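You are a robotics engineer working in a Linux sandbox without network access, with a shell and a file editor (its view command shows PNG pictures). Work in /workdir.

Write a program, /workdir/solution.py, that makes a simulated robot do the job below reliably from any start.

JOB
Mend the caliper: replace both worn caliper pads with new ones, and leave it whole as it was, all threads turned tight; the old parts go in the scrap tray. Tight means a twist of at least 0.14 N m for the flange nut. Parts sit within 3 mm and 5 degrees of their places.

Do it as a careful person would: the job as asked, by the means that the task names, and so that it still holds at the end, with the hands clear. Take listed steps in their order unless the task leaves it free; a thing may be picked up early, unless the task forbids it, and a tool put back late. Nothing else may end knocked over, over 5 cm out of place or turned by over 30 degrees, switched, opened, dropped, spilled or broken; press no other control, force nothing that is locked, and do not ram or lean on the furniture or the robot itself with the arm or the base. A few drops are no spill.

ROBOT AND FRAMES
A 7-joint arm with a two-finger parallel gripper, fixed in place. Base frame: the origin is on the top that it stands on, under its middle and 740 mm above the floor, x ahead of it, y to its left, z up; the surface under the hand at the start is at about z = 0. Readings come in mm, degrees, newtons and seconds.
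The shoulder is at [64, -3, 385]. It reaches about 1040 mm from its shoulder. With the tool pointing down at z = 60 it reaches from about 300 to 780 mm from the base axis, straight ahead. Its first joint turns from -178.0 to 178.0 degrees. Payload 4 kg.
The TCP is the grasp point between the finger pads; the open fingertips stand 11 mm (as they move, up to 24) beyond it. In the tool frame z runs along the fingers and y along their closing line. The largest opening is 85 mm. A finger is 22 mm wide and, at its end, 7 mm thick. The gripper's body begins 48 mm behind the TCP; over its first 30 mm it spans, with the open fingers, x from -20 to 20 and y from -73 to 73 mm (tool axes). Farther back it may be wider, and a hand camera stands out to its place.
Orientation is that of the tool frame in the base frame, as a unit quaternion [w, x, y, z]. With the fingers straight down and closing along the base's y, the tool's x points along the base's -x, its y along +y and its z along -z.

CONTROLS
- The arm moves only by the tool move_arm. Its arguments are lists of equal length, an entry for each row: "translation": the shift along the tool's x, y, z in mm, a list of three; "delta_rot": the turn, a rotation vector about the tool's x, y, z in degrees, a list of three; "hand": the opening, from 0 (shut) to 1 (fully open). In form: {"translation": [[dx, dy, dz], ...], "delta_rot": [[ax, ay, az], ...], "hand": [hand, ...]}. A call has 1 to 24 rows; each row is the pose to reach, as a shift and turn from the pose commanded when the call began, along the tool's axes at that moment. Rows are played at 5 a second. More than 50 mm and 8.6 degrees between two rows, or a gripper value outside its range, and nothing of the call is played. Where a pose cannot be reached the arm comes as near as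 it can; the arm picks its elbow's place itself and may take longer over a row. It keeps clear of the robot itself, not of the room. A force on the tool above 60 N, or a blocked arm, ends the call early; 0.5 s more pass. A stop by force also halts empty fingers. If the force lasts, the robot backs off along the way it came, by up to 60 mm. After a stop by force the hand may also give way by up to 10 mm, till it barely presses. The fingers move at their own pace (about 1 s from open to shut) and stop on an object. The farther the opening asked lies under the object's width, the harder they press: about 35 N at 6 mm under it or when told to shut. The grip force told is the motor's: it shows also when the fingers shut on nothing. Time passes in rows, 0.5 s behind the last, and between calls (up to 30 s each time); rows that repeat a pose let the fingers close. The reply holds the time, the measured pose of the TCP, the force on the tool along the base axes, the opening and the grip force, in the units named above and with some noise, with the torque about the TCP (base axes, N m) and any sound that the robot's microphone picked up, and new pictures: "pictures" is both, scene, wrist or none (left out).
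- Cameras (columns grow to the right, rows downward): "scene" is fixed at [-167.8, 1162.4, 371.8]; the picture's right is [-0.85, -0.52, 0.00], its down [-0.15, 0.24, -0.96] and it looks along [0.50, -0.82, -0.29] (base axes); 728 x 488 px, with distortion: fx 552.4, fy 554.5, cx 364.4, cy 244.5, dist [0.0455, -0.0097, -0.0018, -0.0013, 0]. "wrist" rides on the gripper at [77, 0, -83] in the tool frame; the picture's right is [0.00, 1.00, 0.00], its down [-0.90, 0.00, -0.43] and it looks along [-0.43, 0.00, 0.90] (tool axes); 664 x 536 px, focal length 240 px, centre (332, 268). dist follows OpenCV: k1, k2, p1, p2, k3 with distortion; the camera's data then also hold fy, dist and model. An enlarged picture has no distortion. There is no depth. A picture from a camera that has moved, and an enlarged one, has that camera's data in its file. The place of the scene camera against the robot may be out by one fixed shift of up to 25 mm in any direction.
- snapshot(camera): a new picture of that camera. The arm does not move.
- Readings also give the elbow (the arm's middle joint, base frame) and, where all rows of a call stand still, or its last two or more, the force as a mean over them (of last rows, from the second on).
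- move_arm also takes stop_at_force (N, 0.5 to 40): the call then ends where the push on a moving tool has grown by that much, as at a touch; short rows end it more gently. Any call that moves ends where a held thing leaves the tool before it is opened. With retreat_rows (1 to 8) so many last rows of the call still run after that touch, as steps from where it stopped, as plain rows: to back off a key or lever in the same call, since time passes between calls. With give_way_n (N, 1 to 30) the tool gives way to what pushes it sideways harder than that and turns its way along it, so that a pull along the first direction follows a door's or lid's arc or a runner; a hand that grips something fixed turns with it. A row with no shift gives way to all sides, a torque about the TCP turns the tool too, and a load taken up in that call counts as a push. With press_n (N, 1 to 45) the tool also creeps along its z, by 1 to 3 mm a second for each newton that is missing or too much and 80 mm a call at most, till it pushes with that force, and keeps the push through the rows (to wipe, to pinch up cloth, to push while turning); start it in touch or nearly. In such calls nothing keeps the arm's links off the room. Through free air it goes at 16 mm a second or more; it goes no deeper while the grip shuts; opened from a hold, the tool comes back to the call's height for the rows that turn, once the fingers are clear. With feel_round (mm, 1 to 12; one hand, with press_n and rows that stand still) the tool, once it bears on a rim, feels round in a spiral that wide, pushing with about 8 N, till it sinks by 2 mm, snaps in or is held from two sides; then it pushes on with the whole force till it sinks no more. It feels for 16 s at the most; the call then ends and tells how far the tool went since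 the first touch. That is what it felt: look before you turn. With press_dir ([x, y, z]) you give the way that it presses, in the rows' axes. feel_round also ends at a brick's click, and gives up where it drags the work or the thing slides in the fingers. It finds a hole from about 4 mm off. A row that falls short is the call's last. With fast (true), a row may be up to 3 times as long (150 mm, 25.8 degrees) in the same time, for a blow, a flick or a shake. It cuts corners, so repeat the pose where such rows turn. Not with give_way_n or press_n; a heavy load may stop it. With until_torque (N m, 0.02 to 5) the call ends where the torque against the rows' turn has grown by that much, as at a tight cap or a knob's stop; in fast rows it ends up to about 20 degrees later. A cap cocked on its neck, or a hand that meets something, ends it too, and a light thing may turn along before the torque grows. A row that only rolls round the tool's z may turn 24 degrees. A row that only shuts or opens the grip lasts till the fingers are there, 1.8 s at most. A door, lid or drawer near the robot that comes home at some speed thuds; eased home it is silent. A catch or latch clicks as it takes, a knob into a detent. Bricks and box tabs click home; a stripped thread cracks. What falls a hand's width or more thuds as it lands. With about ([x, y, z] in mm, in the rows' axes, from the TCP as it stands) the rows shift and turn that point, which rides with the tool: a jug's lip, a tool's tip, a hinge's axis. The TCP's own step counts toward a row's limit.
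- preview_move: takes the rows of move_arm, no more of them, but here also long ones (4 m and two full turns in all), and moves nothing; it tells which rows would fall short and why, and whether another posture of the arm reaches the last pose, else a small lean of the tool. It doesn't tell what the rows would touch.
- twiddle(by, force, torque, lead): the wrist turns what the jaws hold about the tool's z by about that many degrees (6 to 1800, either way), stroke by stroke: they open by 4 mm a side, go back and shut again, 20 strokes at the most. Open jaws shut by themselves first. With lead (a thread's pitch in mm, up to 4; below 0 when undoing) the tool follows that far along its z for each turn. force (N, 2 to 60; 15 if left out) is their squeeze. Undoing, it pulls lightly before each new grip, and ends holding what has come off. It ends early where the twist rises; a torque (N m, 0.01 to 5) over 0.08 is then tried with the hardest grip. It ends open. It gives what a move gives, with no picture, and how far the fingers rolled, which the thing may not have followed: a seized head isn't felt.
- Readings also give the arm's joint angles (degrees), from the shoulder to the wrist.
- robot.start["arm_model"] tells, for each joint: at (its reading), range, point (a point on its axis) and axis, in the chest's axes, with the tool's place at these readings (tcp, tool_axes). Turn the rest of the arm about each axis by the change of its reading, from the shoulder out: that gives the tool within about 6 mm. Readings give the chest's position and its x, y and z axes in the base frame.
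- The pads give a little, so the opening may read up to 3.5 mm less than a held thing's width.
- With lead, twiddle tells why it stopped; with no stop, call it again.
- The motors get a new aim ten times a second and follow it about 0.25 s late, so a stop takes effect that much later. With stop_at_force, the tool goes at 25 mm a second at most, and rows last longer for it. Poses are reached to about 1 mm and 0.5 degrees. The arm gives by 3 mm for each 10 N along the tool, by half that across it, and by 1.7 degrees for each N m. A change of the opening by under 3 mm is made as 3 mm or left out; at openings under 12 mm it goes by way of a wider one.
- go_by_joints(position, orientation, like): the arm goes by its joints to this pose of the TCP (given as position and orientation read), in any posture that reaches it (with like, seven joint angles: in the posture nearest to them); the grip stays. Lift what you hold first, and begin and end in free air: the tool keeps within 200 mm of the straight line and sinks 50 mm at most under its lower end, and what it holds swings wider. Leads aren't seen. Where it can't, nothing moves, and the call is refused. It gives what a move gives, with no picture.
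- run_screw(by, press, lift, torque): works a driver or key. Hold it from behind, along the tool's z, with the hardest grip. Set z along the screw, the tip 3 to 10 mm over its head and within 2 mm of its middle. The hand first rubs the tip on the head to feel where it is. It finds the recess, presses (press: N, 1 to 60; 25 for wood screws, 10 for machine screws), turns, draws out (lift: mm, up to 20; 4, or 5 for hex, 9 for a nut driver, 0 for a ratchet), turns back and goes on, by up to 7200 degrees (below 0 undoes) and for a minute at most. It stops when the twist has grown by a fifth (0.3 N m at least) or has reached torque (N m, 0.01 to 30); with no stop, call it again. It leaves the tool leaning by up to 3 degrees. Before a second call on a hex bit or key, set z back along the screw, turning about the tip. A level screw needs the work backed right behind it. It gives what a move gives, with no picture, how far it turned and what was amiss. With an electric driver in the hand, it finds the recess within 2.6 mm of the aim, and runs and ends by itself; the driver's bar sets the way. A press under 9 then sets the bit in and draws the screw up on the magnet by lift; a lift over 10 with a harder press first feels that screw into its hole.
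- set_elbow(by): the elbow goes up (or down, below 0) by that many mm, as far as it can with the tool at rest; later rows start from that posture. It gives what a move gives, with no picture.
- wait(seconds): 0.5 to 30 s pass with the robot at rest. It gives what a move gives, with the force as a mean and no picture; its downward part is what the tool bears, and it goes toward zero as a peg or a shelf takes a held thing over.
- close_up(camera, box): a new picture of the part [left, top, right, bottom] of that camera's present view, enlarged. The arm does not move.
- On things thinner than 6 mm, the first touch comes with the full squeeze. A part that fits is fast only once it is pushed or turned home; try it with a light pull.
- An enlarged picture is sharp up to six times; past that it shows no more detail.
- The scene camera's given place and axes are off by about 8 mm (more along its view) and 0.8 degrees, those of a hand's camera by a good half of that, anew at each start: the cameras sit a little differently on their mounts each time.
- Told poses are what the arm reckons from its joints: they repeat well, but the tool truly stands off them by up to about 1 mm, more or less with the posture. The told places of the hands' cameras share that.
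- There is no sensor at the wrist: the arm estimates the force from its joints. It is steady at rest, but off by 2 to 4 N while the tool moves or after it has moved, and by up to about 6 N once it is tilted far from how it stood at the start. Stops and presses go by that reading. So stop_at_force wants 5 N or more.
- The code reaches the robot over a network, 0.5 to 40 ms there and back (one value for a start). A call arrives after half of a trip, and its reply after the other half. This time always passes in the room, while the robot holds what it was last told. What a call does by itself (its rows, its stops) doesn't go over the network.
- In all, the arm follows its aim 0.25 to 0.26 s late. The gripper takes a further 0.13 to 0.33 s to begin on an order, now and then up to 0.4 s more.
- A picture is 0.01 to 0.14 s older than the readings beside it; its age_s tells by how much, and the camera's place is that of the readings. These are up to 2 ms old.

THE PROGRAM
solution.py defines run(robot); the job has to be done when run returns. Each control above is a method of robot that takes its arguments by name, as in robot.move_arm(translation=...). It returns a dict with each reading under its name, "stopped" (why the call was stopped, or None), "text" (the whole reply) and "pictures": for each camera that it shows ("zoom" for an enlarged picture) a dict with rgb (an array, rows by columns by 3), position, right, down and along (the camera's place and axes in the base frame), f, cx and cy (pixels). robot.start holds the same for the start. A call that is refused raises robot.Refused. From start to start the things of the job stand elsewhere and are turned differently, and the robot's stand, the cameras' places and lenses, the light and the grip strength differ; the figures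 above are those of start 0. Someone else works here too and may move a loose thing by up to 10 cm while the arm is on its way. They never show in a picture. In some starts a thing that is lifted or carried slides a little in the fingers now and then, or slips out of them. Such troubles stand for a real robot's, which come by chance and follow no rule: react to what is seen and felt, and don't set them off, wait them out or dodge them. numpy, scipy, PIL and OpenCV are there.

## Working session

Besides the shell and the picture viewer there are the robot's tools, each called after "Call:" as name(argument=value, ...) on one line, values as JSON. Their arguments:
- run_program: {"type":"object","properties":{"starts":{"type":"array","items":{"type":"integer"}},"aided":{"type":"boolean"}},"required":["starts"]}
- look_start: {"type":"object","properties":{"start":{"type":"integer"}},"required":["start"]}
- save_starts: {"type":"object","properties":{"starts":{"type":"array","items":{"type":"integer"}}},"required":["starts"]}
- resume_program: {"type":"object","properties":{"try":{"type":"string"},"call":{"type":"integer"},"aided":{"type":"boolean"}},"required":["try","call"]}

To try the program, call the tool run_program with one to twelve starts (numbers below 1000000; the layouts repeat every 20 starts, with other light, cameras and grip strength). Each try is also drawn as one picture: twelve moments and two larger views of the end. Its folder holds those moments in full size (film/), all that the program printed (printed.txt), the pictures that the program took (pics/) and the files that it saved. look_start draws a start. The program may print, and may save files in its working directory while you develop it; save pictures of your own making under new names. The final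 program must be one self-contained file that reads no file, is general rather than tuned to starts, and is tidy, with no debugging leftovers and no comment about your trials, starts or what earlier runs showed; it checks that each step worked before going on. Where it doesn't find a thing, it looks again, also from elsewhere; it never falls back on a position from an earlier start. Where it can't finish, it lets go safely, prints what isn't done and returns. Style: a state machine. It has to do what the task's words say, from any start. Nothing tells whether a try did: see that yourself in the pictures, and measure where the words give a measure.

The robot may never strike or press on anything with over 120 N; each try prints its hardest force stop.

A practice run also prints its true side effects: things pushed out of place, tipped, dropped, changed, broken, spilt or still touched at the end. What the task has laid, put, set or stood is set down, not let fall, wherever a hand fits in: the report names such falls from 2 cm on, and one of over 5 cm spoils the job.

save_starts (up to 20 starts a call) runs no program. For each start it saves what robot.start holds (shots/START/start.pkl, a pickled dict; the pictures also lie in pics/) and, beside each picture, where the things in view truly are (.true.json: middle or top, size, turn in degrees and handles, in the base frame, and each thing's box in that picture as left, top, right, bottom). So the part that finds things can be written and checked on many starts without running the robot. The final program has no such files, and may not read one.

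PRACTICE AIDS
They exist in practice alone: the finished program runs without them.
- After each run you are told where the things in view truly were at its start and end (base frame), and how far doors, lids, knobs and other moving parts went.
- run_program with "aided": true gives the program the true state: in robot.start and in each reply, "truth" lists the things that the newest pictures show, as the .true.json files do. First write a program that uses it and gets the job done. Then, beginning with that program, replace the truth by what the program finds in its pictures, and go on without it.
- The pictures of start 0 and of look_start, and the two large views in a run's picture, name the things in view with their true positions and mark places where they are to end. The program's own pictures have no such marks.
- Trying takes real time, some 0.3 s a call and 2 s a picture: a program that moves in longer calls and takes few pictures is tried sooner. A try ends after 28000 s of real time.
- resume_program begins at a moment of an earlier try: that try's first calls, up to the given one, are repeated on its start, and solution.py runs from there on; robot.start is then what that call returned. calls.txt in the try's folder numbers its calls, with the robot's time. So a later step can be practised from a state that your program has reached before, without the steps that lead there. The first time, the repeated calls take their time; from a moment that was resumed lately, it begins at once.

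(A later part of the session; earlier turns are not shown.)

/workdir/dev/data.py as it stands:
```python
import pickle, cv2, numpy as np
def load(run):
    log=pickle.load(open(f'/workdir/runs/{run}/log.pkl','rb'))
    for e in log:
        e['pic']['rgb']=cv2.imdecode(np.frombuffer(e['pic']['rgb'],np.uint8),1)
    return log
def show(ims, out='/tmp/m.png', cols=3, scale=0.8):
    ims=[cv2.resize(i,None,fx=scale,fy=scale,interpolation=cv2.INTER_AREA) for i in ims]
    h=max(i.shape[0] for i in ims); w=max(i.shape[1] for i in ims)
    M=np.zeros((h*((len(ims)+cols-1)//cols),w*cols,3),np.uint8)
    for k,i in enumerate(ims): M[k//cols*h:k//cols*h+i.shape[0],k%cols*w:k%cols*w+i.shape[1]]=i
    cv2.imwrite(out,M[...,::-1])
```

```bash
cd /workdir/runs; cat 011_start2/out.txt | cut -c1-200; echo; grep -v "^[a-z_ ]*:" 011_start8/out.txt | cut -c1-150
```

```text
open -120.23 -120.25 0.0 27.6 0.0 False
open 0.5 [0.01, 0.0, 0.01, 0.01, 0.01, 0.0, 0.0, 0.01, 0.01, 0.01]
open 3 [0.02, 0.01, 0.01, 0.02, 0.02, 0.02]
clock: 39.2
position: [275.2, 360.5, 125.7]
orientation: [0.001, 0.867, 0.498, -0.001]
wrist_force: [0.3, 0.1, 1.1]
mean force: [0.42, 0.09, 0.92]
ft_torque: [0.01, 0.09, 0.02]
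finger_gap: 27.6
gripper_force: 0.0
joint angles: [64.3, 39.4, 7.7, 111.6, -10.0, 29.7, 10.2]
elbow: [180.7, 238.9, 709.0]
chest position: [0.0, 0.0, 384.8]
chest axes: [[1.0, 0.0, 0.0], [0.0, 1.0, 0.0], [0.0, 0.0, 1.0]]
shut -120.23 -120.25 0.06 16.7 39.8 False
shut 3 [0.05, 0.07, 0.05]
cw -125.23 -124.97 0.04 16.7 39.1 False
 3 [-0.01, -0.01, -0.01]
nut ([275.0, 360.0, 104.0], -95.0, 0)
cw -130.23 -129.69 0.23 16.7 39.9 False
 3 [0.15, 0.12, 0.18]
nut ([275.0, 360.0, 104.0], -100.0, 0)
cw -135.23 -134.35 0.1 16.7 39.3 False
 3 [-0.03, 0.13, -0.06]
nut ([275.0, 360.0, 104.0], -105.0, 0)
cw -140.23 -139.51 0.42 16.7 39.7 False
 3 [0.22, 0.07, 0.13]
nut ([275.0, 360.0, 104.0], -110.0, 0)
cw -145.23 -144.25 0.43 17.3 39.7 False
 3 [0.24, 0.09, 0.29]
nut ([275.0, 360.0, 104.0], -114.0, 0)
cw -150.23 -149.15 0.53 17.7 39.3 False
 3 [0.25, 0.25, 0.5]
nut ([275.0, 360.0, 104.0], -117.0, 0)
cw -155.23 -154.23 0.65 18.1 39.6 False
 3 [0.29, 0.36, 0.43]
nut ([275.0, 360.0, 104.0], -118.0, 0)
cw -160.23 -159.27 0.46 18.4 40.2 False
 3 [0.29, 0.32, 0.15]
nut ([275.0, 360.0, 104.0], -118.0, 0)
cw -165.23 -164.49 0.4 18.8 39.7 False
 3 [0.26, 0.31, 0.17]
nut ([274.0, 360.0, 104.0], -119.0, 0)
cam -285.23 -284.22 0.4 18.8 39.5 False
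nut ([274.0, 360.0, 104.0], -119.0, 0)
open -285.23 -285.28 -0.06 27.6 0.0 False
open 3 [-0.06, -0.07, -0.07]
nut ([274.0, 360.0, 104.0], -119.0, 0)

open -120.23 -120.25 -0.01 28.1 0.1 False
open 0.5 [0.0, -0.01, -0.01, -0.04, -0.02, -0.01, -0.02, -0.02, -0.02, -0.02]
open 3 [-0.02, -0.04, -0.02, -0.01, -0.02, -0.02]
shut -120.23 -120.1 0.01 16.8 20.9 False
shut 3 [0.0, 0.0, -0.03]
cw -125.23 -124.56 0.1 16.8 21.1 False
 3 [0.05, 0.05, 0.04]
nut ([275.0, 460.0, 104.0], -95.0, 0)
cw -130.23 -129.59 0.2 16.8 20.7 False
 3 [0.12, 0.13, 0.15]
nut ([275.0, 460.0, 104.0], -100.0, 0)
cw -135.23 -134.46 0.26 17.1 20.2 False
 3 [0.21, 0.14, 0.19]
nut ([275.0, 460.0, 104.0], -104.0, 0)
cw -140.23 -139.61 0.26 17.7 21.0 False
 3 [0.14, 0.13, 0.17]
nut ([275.0, 460.0, 104.0], -106.0, 0)
cw -145.23 -144.62 0.13 18.0 20.9 False
 3 [0.08, 0.06, 0.07]
nut ([275.0, 460.0, 104.0], -107.0, 0)
cw -150.23 -149.62 0.11 18.8 20.4 False
 3 [0.06, 0.17, 0.12]
nut ([275.0, 460.0, 104.0], -107.0, 0)
cw -155.23 -154.46 0.19 19.1 20.7 False
 3 [0.17, 0.15, 0.2]
nut ([275.0, 460.0, 104.0], -107.0, 0)
cw -160.23 -159.72 0.08 19.1 20.9 False
 3 [-0.06, -0.03, -0.06]
nut ([275.0, 460.0, 104.0], -107.0, 0)
cw -165.23 -164.71 0.01 19.7 20.4 False
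 3 [-0.14, -0.14, -0.01]
nut ([275.0, 460.0, 104.0], -107.0, 0)
cam -285.23 -285.28 0.05 19.7 20.7 False
nut ([275.0, 460.0, 104.0], -108.0, 0)
open -285.23 -284.79 0.05 27.5 0.1 False
open 3 [0.07, 0.06, 0.06]
nut ([275.0, 460.0, 104.0], -108.0, 0)
```

```bash
cd /workdir/dev; cat > colours.py <<'EOF'
import pickle, json, numpy as np, cv2
from data import *
def proj(pic,P):
    A=np.column_stack([pic[k] for k in('right','down','along')]); q=(np.array(P,float)-pic['position'])@A
    return q[...,:2]/q[...,2:]*pic['f']+[pic['cx'],pic['cy']]
ims=[]
for s in range(20):
    st=pickle.load(open(f'/workdir/shots/{s}/start.pkl','rb'))
    pic=st['pictures']['wrist']; ims.append(pic['rgb'])
    tr=json.load(open(f'/workdir/shots/{s}/pics/000_scene.true.json'))
    tr=tr if isinstance(tr,list) else tr.get('things',tr)
    c=[t for t in tr if t['name']=='brake caliper']
    print(s, st['position'], st['orientation'], c[0]['centre'] if c else None, round(pic['f'],1), pic['rgb'].shape, np.round(np.array(pic['position'])-st['position'],1), np.round(st['pictures']['scene']['position']))
show(ims,cols=5,scale=0.5)
EOF
python3 colours.py
```

```text
0 [331.5, 387.4, 348.3] [0.0, 0.0, 1.0, 0.0] [275.0, 480.0, 63.0] 239.7 (536, 664, 3) [-76.9   0.7  83.9] [-168. 1162.  372.]
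1 [90.8, 451.0, 307.3] [0.0, 0.0, 1.0, 0.0] [275.0, 430.0, 63.0] 239.7 (536, 664, 3) [-76.8   0.7  83.6] [ -14. 1183.  391.]
2 [341.1, 274.3, 365.8] [-0.001, 0.0, 1.0, 0.0] [275.0, 430.0, 63.0] 239.7 (536, 664, 3) [-75.9   0.8  83.9] [-313. 1003.  326.]
3 [527.8, 189.0, 295.8] [0.0, 0.0, 1.0, 0.0] None 239.7 (536, 664, 3) [-77.5  -0.8  83.7] [-251. 1556.  498.]
4 [225.4, 405.8, 310.5] [0.0, -0.001, 1.0, 0.0] [225.0, 530.0, 63.0] 239.7 (536, 664, 3) [-76.3   0.7  83.7] [ -30. 1275.  448.]
5 [1.9, 460.2, 332.0] [0.0, 0.0, 1.0, 0.001] [275.0, 430.0, 63.0] 239.7 (536, 664, 3) [-76.1   0.   83.9] [ -91. 1156.  361.]
6 [166.9, 428.6, 374.0] [0.0, 0.0, 1.0, 0.0] [225.0, 480.0, 63.0] 239.7 (536, 664, 3) [-76.   -0.2  83.9] [-278. 1064.  515.]
7 [123.5, 442.1, 372.5] [0.0, -0.001, 1.0, 0.001] [275.0, 480.0, 63.0] 239.7 (536, 664, 3) [-76.9  -1.   84. ] [-108. 1141.  524.]
8 [-76.3, 453.8, 383.8] [0.0, 0.0, 1.0, 0.002] None 239.7 (536, 664, 3) [-75.4  -0.4  81.6] [-567. 1278.  641.]
9 [25.6, 460.7, 358.5] [0.0, 0.001, 1.0, -0.001] [275.0, 480.0, 63.0] 239.7 (536, 664, 3) [-77.6  -0.3  83.6] [-112. 1138.  528.]
10 [274.3, 476.1, 307.4] [0.0, -0.001, 1.0, 0.001] [225.0, 530.0, 63.0] 239.7 (536, 664, 3) [-76.8  -1.4  83.4] [   8. 1306.  370.]
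11 [280.6, 352.1, 403.1] [0.0, -0.002, 1.0, 0.0] [275.0, 480.0, 63.0] 239.7 (536, 664, 3) [-78.   -0.3  83.6] [-168. 1119.  490.]
12 [188.6, 460.3, 379.1] [0.0, -0.001, 1.0, 0.001] [225.0, 530.0, 63.0] 239.7 (536, 664, 3) [-75.9   0.6  83.5] [ -68. 1266.  440.]
13 [456.6, 296.5, 354.2] [0.0, -0.002, 1.0, 0.002] [225.0, 430.0, 63.0] 239.7 (536, 664, 3) [-77.8  -0.9  83.7] [-188. 1114.  406.]
14 [135.9, 439.3, 324.6] [-0.001, 0.001, 1.0, 0.001] [275.0, 480.0, 63.0] 239.7 (536, 664, 3) [-76.3  -0.7  83.7] [-138. 1149.  465.]
15 [183.0, 397.2, 364.0] [0.0, 0.0, 1.0, 0.0] [275.0, 480.0, 63.0] 239.7 (536, 664, 3) [-76.6  -0.3  83.4] [  49. 1243.  414.]
16 [-41.3, 457.7, 370.4] [0.0, -0.001, 1.0, 0.0] None 239.7 (536, 664, 3) [-76.   -0.5  83.8] [-360. 1458.  456.]
17 [97.8, 448.6, 333.9] [0.0, 0.0, 1.0, -0.001] [225.0, 430.0, 63.0] 239.7 (536, 664, 3) [-76.4   0.7  83.9] [-100. 1462.  658.]
18 [13.2, 459.6, 314.1] [0.0, -0.001, 1.0, 0.0] [275.0, 480.0, 63.0] 239.7 (536, 664, 3) [-77.6   0.4  83.7] [-390. 1396.  533.]
19 [215.8, 405.9, 388.6] [0.0, 0.0, 1.0, 0.0] [275.0, 480.0, 63.0] 239.7 (536, 664, 3) [-76.7   0.4  83.8] [ -53. 1176.  506.]
```

View /tmp/m.png

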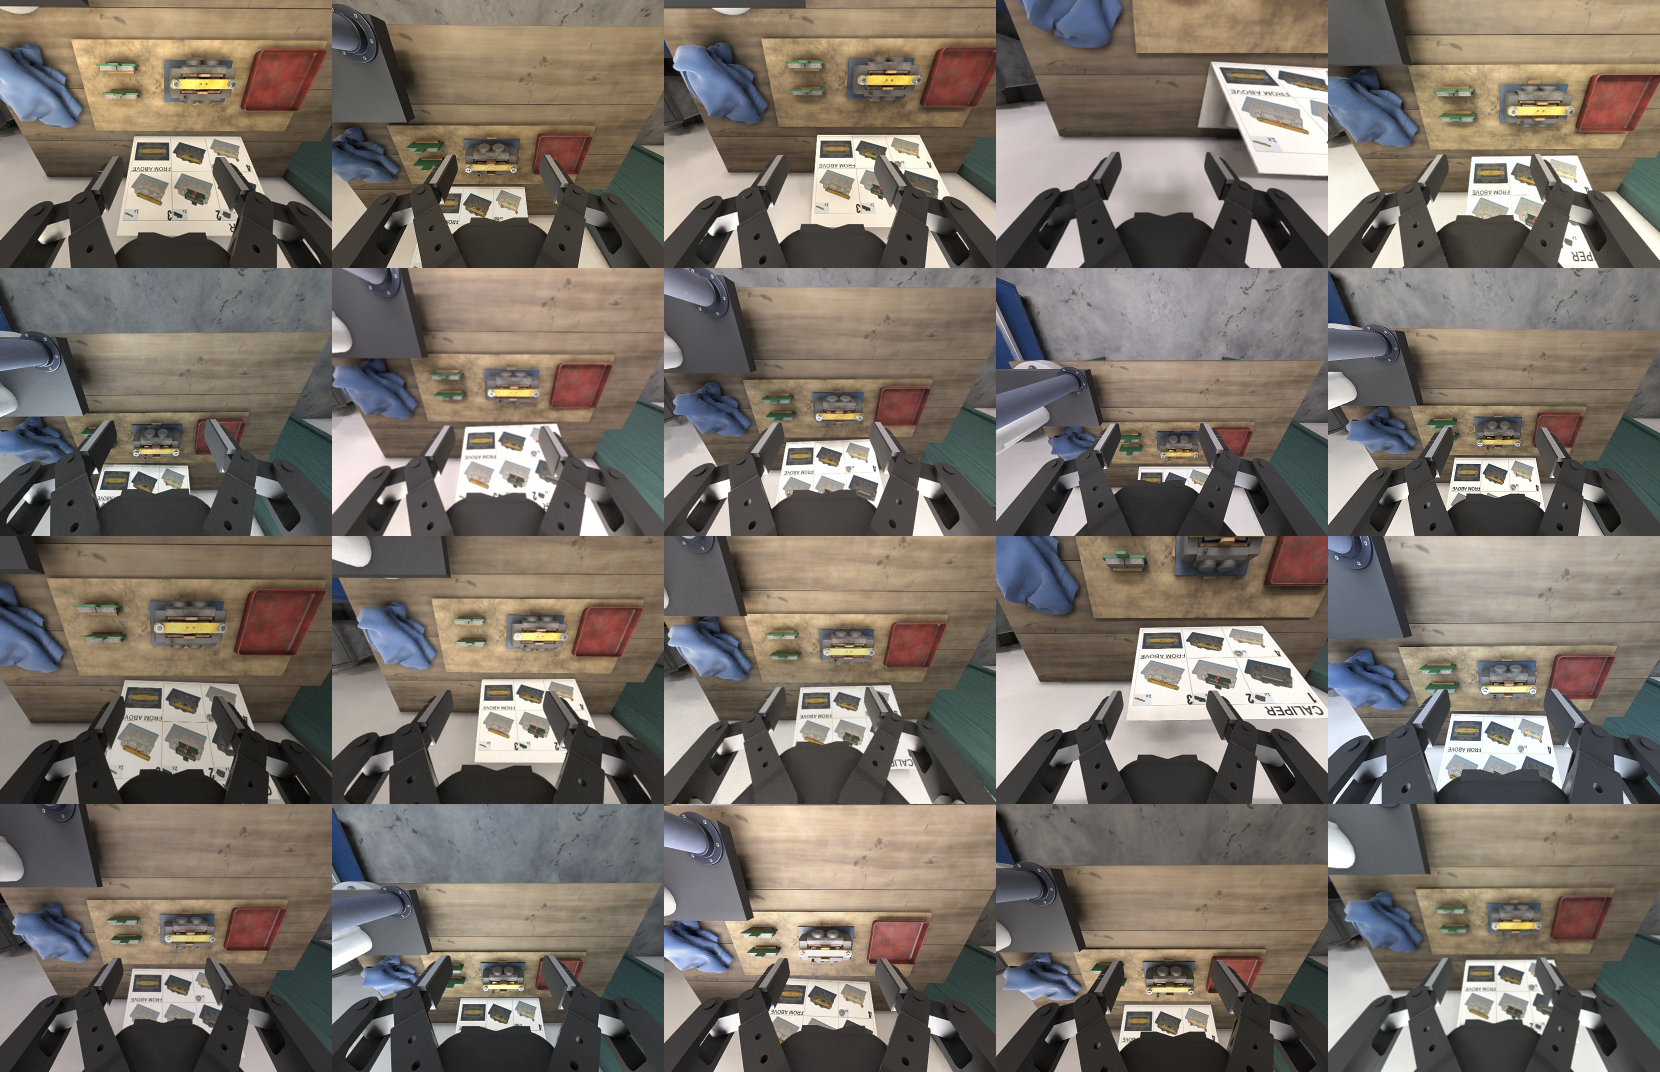

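```bash
cd /workdir/dev; cat > core.py <<'EOF'
import cv2
import numpy as np
from scipy.spatial import ConvexHull
from scipy.spatial.transform import Rotation


# ---------------------------------------------------------------- poses

def pose(position=(0, 0, 0), yaw=0.0, pitch=0.0, roll=0.0):
    """A 4 x 4 pose: turned about z, then about its own y, then about its own x."""
    matrix = np.eye(4)
    matrix[:3, :3] = Rotation.from_euler('ZYX', [yaw, pitch, roll], degrees=True).as_matrix()
    matrix[:3, 3] = position
    return matrix


def nudge(twist):
    """The pose of a small shift (mm) and turn (radians)."""
    matrix = pose(twist[:3])
    matrix[:3, :3] = Rotation.from_rotvec(twist[3:]).as_matrix()
    return matrix


def apply(matrix, points):
    return np.asarray(points, float) @ matrix[:3, :3].T + matrix[:3, 3]


inverse = np.linalg.inv


# ---------------------------------------------------------------- shapes

def prism(outline, low, high, axis=2):
    """The corners of an outline that is drawn out along an axis."""
    return np.vstack([np.insert(np.array(outline, float), axis, end, axis=1) for end in (low, high)])


def oblong(left, right, near, far, chamfer=0.0):
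    return [(x + i * chamfer * k, y + j * chamfer * (1 - k))
            for x, i in ((left, 1), (right, -1)) for y, j in ((near, 1), (far, -1)) for k in (0, 1)]


def polygon(radius, sides=24, centre=(0, 0)):
    angles = np.arange(sides) * 2 * np.pi / sides
    return np.column_stack([np.cos(angles), np.sin(angles)]) * radius + centre


class Solid:
    """A convex piece of one colour, with points along its edges and on its faces."""

    def __init__(self, corners, colour, traced=True, spacing=2.0):
        self.corners, self.colour = np.array(corners, float), colour
        hull = ConvexHull(self.corners)
        self.planes = np.unique(hull.equations.round(6), axis=0)
        normals = hull.equations[:, :3]
        edges, faces = [], []
        for i, triangle in enumerate(self.corners[hull.simplices]):
            for k, j in enumerate(hull.neighbors[i]):
                if traced and j > i and normals[i] @ normals[j] < 0.9999:
                    a, b = np.delete(triangle, k, axis=0)
                    length = np.linalg.norm(b - a)
                    count = int(np.ceil(length / spacing))
                    edges += [[a + (b - a) * (n + 0.5) / count, (b - a) / length, normals[i], normals[j]]
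                              for n in range(count)]
            area = np.linalg.norm(np.cross(triangle[1] - triangle[0], triangle[2] - triangle[0])) / 2
            shares = np.random.default_rng(i).dirichlet([1.5] * 3, int(traced * area / (1.5 * spacing) ** 2 + 0.5))
            faces += [[point, normals[i]] for point in shares @ triangle]
        self.edges, self.faces = np.reshape(edges, (-1, 4, 3)), np.reshape(faces, (-1, 2, 3))

    def holds(self, points):
        return (points @ self.planes[:, :3].T + self.planes[:, 3]).max(axis=1) < 0.05

    def hides(self, points, eye, margin):
        """Which of the points lie behind this piece, as seen from the eye."""
        rays = eye - points
        rays /= np.linalg.norm(rays, axis=1, keepdims=True)
        height = points @ self.planes[:, :3].T + self.planes[:, 3] - margin
        rate = rays @ self.planes[:, :3].T
        crossing = -height / np.where(np.abs(rate) < 1e-9, 1e-9, rate)
        enter = np.where(rate <= -1e-9, crossing, 0).max(axis=1).clip(0)
        leave = np.where(rate > -1e-9, crossing, np.inf).min(axis=1)
        return enter < leave


class Shape:
    """A thing's pieces. Bores are given as (x, y, z of the rim, radius, colour)."""

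    def __init__(self, *solids, bores=()):
        self.solids = solids
        edges, faces, self.edge_colours, self.face_colours = [], [], [], []
        for solid in solids:
            for own, found, colours in ((solid.edges, edges, self.edge_colours), (solid.faces, faces, self.face_colours)):
                keep = np.ones(len(own), bool)
                for other in solids:
                    if other is not solid:
                        keep &= ~other.holds(own[:, 0])
                for x, y, _, radius, _ in bores:
                    keep &= np.hypot(own[:, 0, 0] - x, own[:, 0, 1] - y) > radius + 0.5
                found.append(own[keep])
                colours += [solid.colour] * keep.sum()
        for x, y, z, radius, colour in bores:
            edges.append([[(x + radius * c, y + radius * s, z), (-s, c, 0), (0, 0, 1), (-c, -s, 0)] for c, s in polygon(1)])
            self.edge_colours += [colour] * 24
        self.edges, self.faces = np.vstack(edges), np.vstack(faces)
        self.edge_colours, self.face_colours = np.array(self.edge_colours), np.array(self.face_colours)
        self.corners = np.vstack([solid.corners for solid in solids])
EOF
cat > geo0.py <<'EOF'
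from core import *
from data import *
L=load('009_start3')
e=L[28]; im=e['pic']['rgb']
from PIL import Image
ims=[cv2.resize(L[1]['pic']['rgb'][90:400,130:540],None,fx=2,fy=2,interpolation=cv2.INTER_CUBIC), cv2.resize(L[28]['pic']['rgb'][80:490,200:480],None,fx=2,fy=2,interpolation=cv2.INTER_CUBIC)]
show(ims,cols=2,scale=1)
EOF
python3 geo0.py; ls ../runs/00[2-7]_start0/pics | grep -c png
```

```text
115
```

View /tmp/m.png

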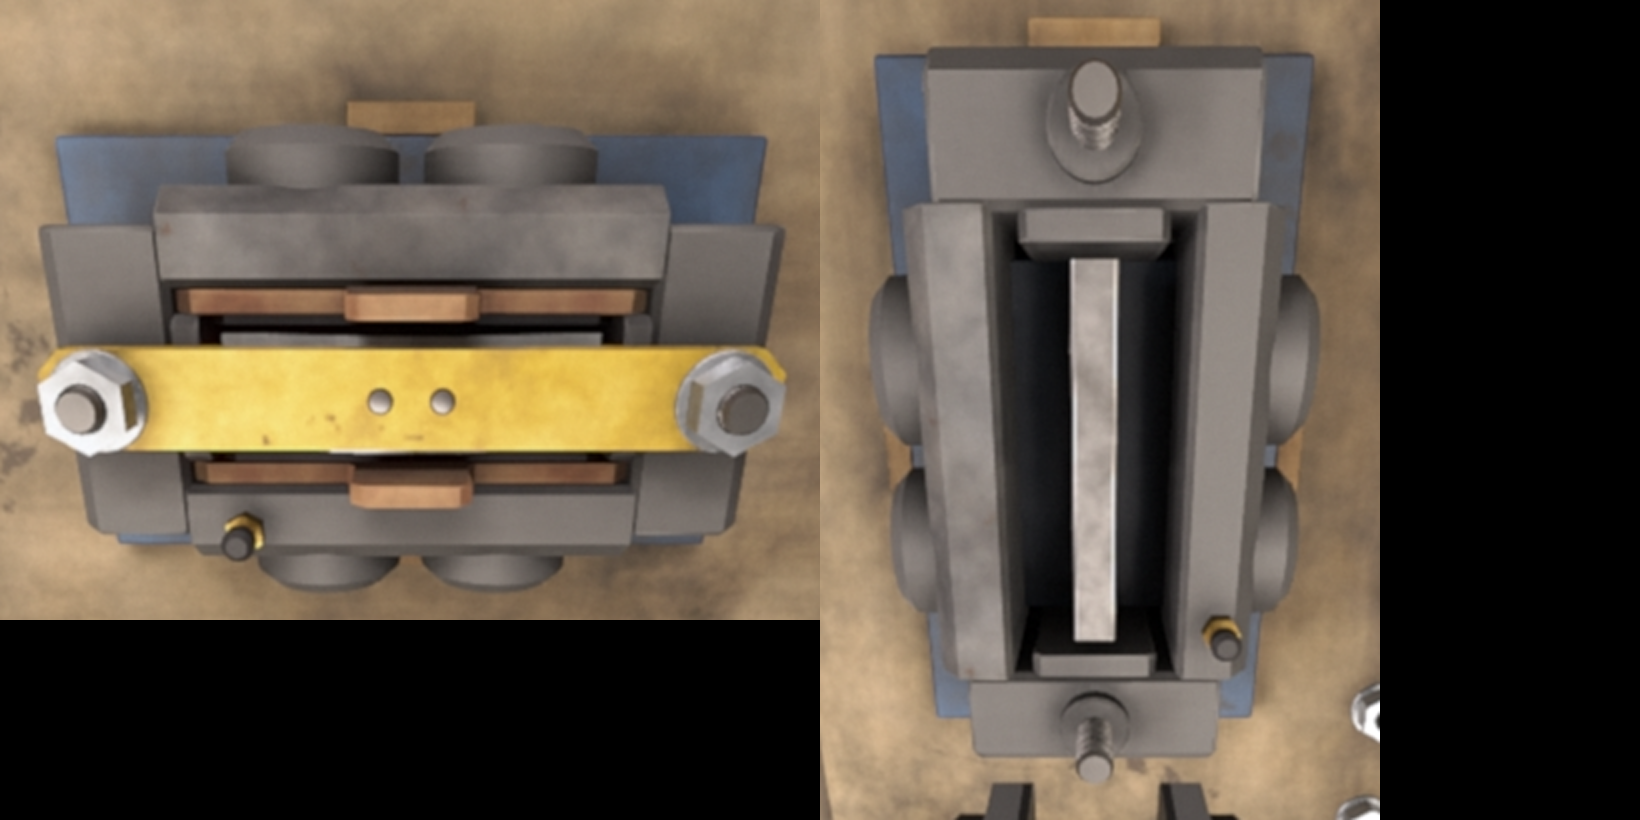

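```bash
cd /workdir/dev; cat > engine.py <<'EOF'
from core import *

TINTS = {}

def likeness(rgb, colour):
    return np.ones(rgb.shape[:-1])


class View:
    def __init__(self, picture, mount=np.eye(4), white=np.ones(3), hand=()):
        self.image = cv2.GaussianBlur(picture['rgb'].astype(np.float32), (0, 0), 0.7) / np.float32(white)
        self.told = pose(picture['position'])
        self.told[:3, :3] = Rotation.from_matrix(np.column_stack([picture[k] for k in ('right', 'down', 'along')])).as_matrix()
        self.camera = self.told @ mount
        self.focal, self.centre = picture['f'], np.array([picture['cx'], picture['cy']]) - HALF
        self.hand = list(hand)

    def project(self, points):
        local = apply(inverse(self.camera), points)
        return local[..., :2] / local[..., 2:].clip(1) * self.focal + self.centre

    def colours(self, pixels):
        pixels = np.float32(pixels).reshape(len(pixels), -1, 2)
        return cv2.remap(self.image, pixels, None, cv2.INTER_LINEAR, borderMode=cv2.BORDER_REPLICATE)

    def shows(self, points, things):
        pixels = self.project(points)
        shown = ((pixels > 3) & (pixels < np.array(self.image.shape[1::-1]) - 4)).all(axis=1)
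        for shape, place, margin in things:
            local, eye = apply(inverse(place), points), apply(inverse(place), self.camera[:3, 3])
            for solid in shape.solids:
                shown[shown] = ~solid.hides(local[shown], eye, margin)
        return shown
HALF=0.5

class Trace:
    """The picture's edges that lie near a shape's edges, and how these move with the shape or the camera."""

    def __init__(self, view, shape, place, reach, others=()):
        local, tangent, first, second = shape.edges.transpose(1, 0, 2)
        sight = apply(inverse(place), view.camera[:3, 3]) - local
        sight /= np.linalg.norm(sight, axis=1, keepdims=True)
        facing = np.stack([(first * sight).sum(1), (second * sight).sum(1)])
        outline = facing.min(0) < 0.02
        keep = (facing.max(0) > 0.06) & (outline | ((first * second).sum(1) < 0.85))
        keep &= np.abs((tangent * sight).sum(1)) < 0.95
        keep[keep] = view.shows(apply(place, local[keep]), [(shape, place, -0.05)] + [(s, p, 0.5) for s, p in view.hand + list(others) if s is not shape])
        self.keep = keep
        local, sight, self.outline = local[keep], sight[keep], outline[keep]
        across = np.cross(tangent[keep], sight)
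        across *= np.sign((across * (first + second)[keep]).sum(1, keepdims=True)) / np.linalg.norm(across, axis=1, keepdims=True)
        self.across = across
        self.by_thing = np.hstack([across, np.cross(local, across)])
        to_camera = inverse(view.camera) @ place
        normal = across @ to_camera[:3, :3].T
        self.by_camera = -np.hstack([normal, np.cross(apply(to_camera, local), normal)])
        if not len(local):
            self.offsets = self.strengths = np.zeros((0, 1)); self.pixels=np.zeros((0,2)); return
        self.pixels = view.project(apply(place, local))
        stride = view.project(apply(place, local + 0.1 * across)) - self.pixels
        scale = np.linalg.norm(stride, axis=1, keepdims=True) / 0.1
        step = np.maximum(reach / 10, 0.7 / scale)
        ladder = np.arange(-14, 15)
        colours = view.colours(self.pixels[:, None] + (step * ladder)[..., None] * stride[:, None] / 0.1)
        contrast = np.linalg.norm(colours[:, 2:] - colours[:, :-2], axis=2) / (np.linalg.norm(colours[:, 2:] + colours[:, :-2], axis=2) / 2 + 60)
        before, here, after = contrast[:, 1:-3], contrast[:, 2:-2], contrast[:, 3:-1]
        peak = (here > before) & (here >= after)
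        self.offsets = (ladder[3:-3] + 0.5 * (after - before) / np.maximum(2 * here - before - after, 1e-6) * peak) * step
        match = np.zeros(colours.shape[:2])
        names = shape.edge_colours[keep]
        for name in set(names):
            match[names == name] = likeness(colours[names == name], name)
        inside, outside = match[:, :-6], match[:, 6:]
        gate = np.where(self.outline[:, None], inside * (1 - 0.6 * outside), 0.3 * inside * outside)
        self.strengths = peak * gate * here ** 2 / (here ** 2 + 0.07 ** 2)

    def pull(self, moved, width):
        """Where the edges draw each point, once it has moved by so much, and how strongly."""
        near = self.strengths * np.exp(-0.5 * ((self.offsets - moved[:, None]) / width) ** 2)
        total = near.sum(axis=1)
        return (near * self.offsets).sum(axis=1) / (total + 1e-9), total / (total + 0.15)
EOF
cat > model0.py <<'EOF'
from engine import *
# parametric shapes for measuring
P0=dict(plate_x=60,plate_y=100,plate_z=8,
 wall_in=23.5,wall_top_in=26.,wall_top_out=39.,wall_out=44.,wall_z=74,wall_y=60,wall_zo=67,wall_zi=68,
 end_x=38,end_y0=61,end_y1=88,end_z=72,boss_r=10,boss_z=79,stud_r=5,stud_z=101,stud_t=4.4,stud_y=70,disc_x=5,disc_y=48,disc_z=70,
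 guide_x=15,guide_y0=52,guide_y1=58,guide_z=72,
 ret_x=11,ret_y=83,ret_c=5,ret_z0=79,ret_z1=87,ret_hole=5.5,
 fl_r=11,fl_h=2,hex_r=9.81,nut_h=11,nut_hole=5,
 pad_y=55,pad_h=46,pad_t=2.5,pad_c=3,pad_cb=3,tab_y=14,tab_h=66,tab_c=3,lin_y=48,lin_z0=2,lin_z1=44,lin_t=13.5,pad_x=20.5,pad_z=28,
 f_x=11,f_t=7,f_len=37.5,f_in=0.,tip85=11.,tip50=21.,tip20=24., f_r=1.2)
def caliper(p):
    S=[Solid(prism(oblong(-p.plate_x,p.plate_x,-p.plate_y,p.plate_y),0,p.plate_z),'blue',spacing=3)]
    for s in(-1,1):
        S.append(Solid(prism([(s*p.wall_in,9),(s*p.wall_in,p.wall_zi),(s*p.wall_top_in,p.wall_z),(s*p.wall_top_out,p.wall_z),(s*p.wall_out,p.wall_zo),(s*p.wall_out,9)],-p.wall_y,p.wall_y,1),'grey',spacing=3))
        S.append(Solid(prism(oblong(-p.end_x,p.end_x,s*p.end_y0,s*p.end_y1),9,p.end_z),'grey',spacing=3))
        S.append(Solid(prism(polygon(p.boss_r,24,(0,s*p.stud_y)),70,p.boss_z),'grey'))
        S.append(Solid(np.vstack([prism(polygon(p.stud_r,16,(0,s*p.stud_y)),75,p.stud_z),prism(polygon(p.stud_t,16,(0,s*p.stud_y)),76,p.stud_z+0.8)]),'grey'))
        S.append(Solid(prism(oblong(-p.guide_x,p.guide_x,s*p.guide_y0,s*p.guide_y1),30,p.guide_z),'grey'))
        for t in(-1,1): S.append(Solid(prism(polygon(23,12,(t*26,44)),s*40,s*58,0),'grey',traced=False))
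    S.append(Solid(prism(oblong(-p.disc_x,p.disc_x,-p.disc_y,p.disc_y),30,p.disc_z),'grey'))
    return S,()
def retainer(p):
    return [Solid(prism(oblong(-p.ret_x,p.ret_x,-p.ret_y,p.ret_y,p.ret_c),p.ret_z0,p.ret_z1),'yellow')],[(0,s*70,p.ret_z1,p.ret_hole,'yellow') for s in(-1,1)]
def nut(p):
    return [Solid(prism(polygon(p.fl_r),0,p.fl_h),'grey',spacing=1.5),Solid(prism(polygon(p.hex_r,6),0.5,p.nut_h),'grey',spacing=1.2)],[(0,0,p.nut_h,p.nut_hole,'grey')]
def pad(p,lining=True):
    body=[(-p.pad_y+p.pad_cb,0),(p.pad_y-p.pad_cb,0),(p.pad_y,p.pad_cb),(p.pad_y,p.pad_h-p.pad_c),(p.pad_y-p.pad_c,p.pad_h),(-p.pad_y+p.pad_c,p.pad_h),(-p.pad_y,p.pad_h-p.pad_c),(-p.pad_y,p.pad_cb)]
    S=[Solid(prism(body,-p.pad_t,p.pad_t,0),'green'),Solid(prism(oblong(-p.tab_y,p.tab_y,35,p.tab_h,p.tab_c),-p.pad_t,p.pad_t,0),'green')]
    if lining: S.append(Solid(prism(oblong(-p.lin_y,p.lin_y,p.lin_z0,p.lin_z1),0,p.lin_t,0),'grey'))
    return S,()
def worn(p): return pad(p,False)
def finger(p):  # origin: middle of the tip's inner edge; y outward
    return [Solid(prism(oblong(-p.f_x,p.f_x,p.f_in,p.f_t),-p.f_len,0),'grey',spacing=1)],()
class NS(dict):
    __getattr__=dict.__getitem__
def build(fn,p):
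    S,b=fn(NS(p)); return Shape(*S,bores=b)
def draw(view,items,scale=1,raw=None):
    im=np.clip(view.image if raw is None else raw,0,255).astype(np.uint8).copy(); im=cv2.resize(im,None,fx=scale,fy=scale,interpolation=cv2.INTER_CUBIC)
    for sh,pl in items:
        t=Trace(view,sh,pl,1,items)
        for q,o in zip(t.pixels,t.outline): cv2.circle(im,tuple(np.int32(((q+.5)*scale-.5)*16)),14,(255,0,0) if o else (0,255,255),-1,cv2.LINE_AA,4)
    return im
EOF
cat > geo1.py <<'EOF'
from model0 import *
from data import *
import time
L=load('009_start3'); C=pose([225,480,12])
t=time.time(); cal,ret,nu,wo=[build(f,P0) for f in(caliper,retainer,nut,worn)]; print(time.time()-t)
items=[(cal,C),(ret,C),(nu,C@pose([0,70,87])),(nu,C@pose([0,-70,87])),(wo,C@pose([-20.5,0,28])),(wo,C@pose([20.5,0,28]))]
mount=np.eye(4)
for reach in (8,4,2,1,1):
    T=[Trace(View(L[i]['pic'],mount),s,p,reach,items) for i in(1,3,5,7) for s,p in items[1:4]]
    x=np.zeros(6)
    for width in np.geomspace(reach/2,reach/5,6):
        H=np.diag(1/np.array([5,5,5,.01,.01,.01])**2); g=np.zeros(6)
        for t in T:
            d,w=t.pull(t.by_camera@x,width); H+=t.by_camera.T@(t.by_camera*w[:,None]); g+=t.by_camera.T@(w*d)
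        x=np.linalg.solve(H,g)
    mount=mount@nudge(x); print(np.round(mount[:3,3],2),np.round(Rotation.from_matrix(mount[:3,:3]).as_rotvec(degrees=True),2))
show([draw(View(L[1]['pic'],mount),items,2)[150:850,200:1100],draw(View(L[28]['pic'],mount),items[:1],2)[150:1000,380:980]],cols=2,scale=1)
EOF
time python3 geo1.py
```

```text
0.10207343101501465
[ 1.72  2.99 -2.76] [ 0.11 -0.72 -0.24]
[ 0.89  3.68 -2.57] [ 0.36 -0.52 -0.22]
[ 0.79  3.94 -2.51] [ 0.44 -0.49 -0.21]
[ 0.62  3.46 -2.02] [ 0.33 -0.48 -0.13]
[ 0.21  3.51 -1.78] [ 0.35 -0.38 -0.06]
real	0m1.464s
user	0m1.516s
sys	0m0.103s
```

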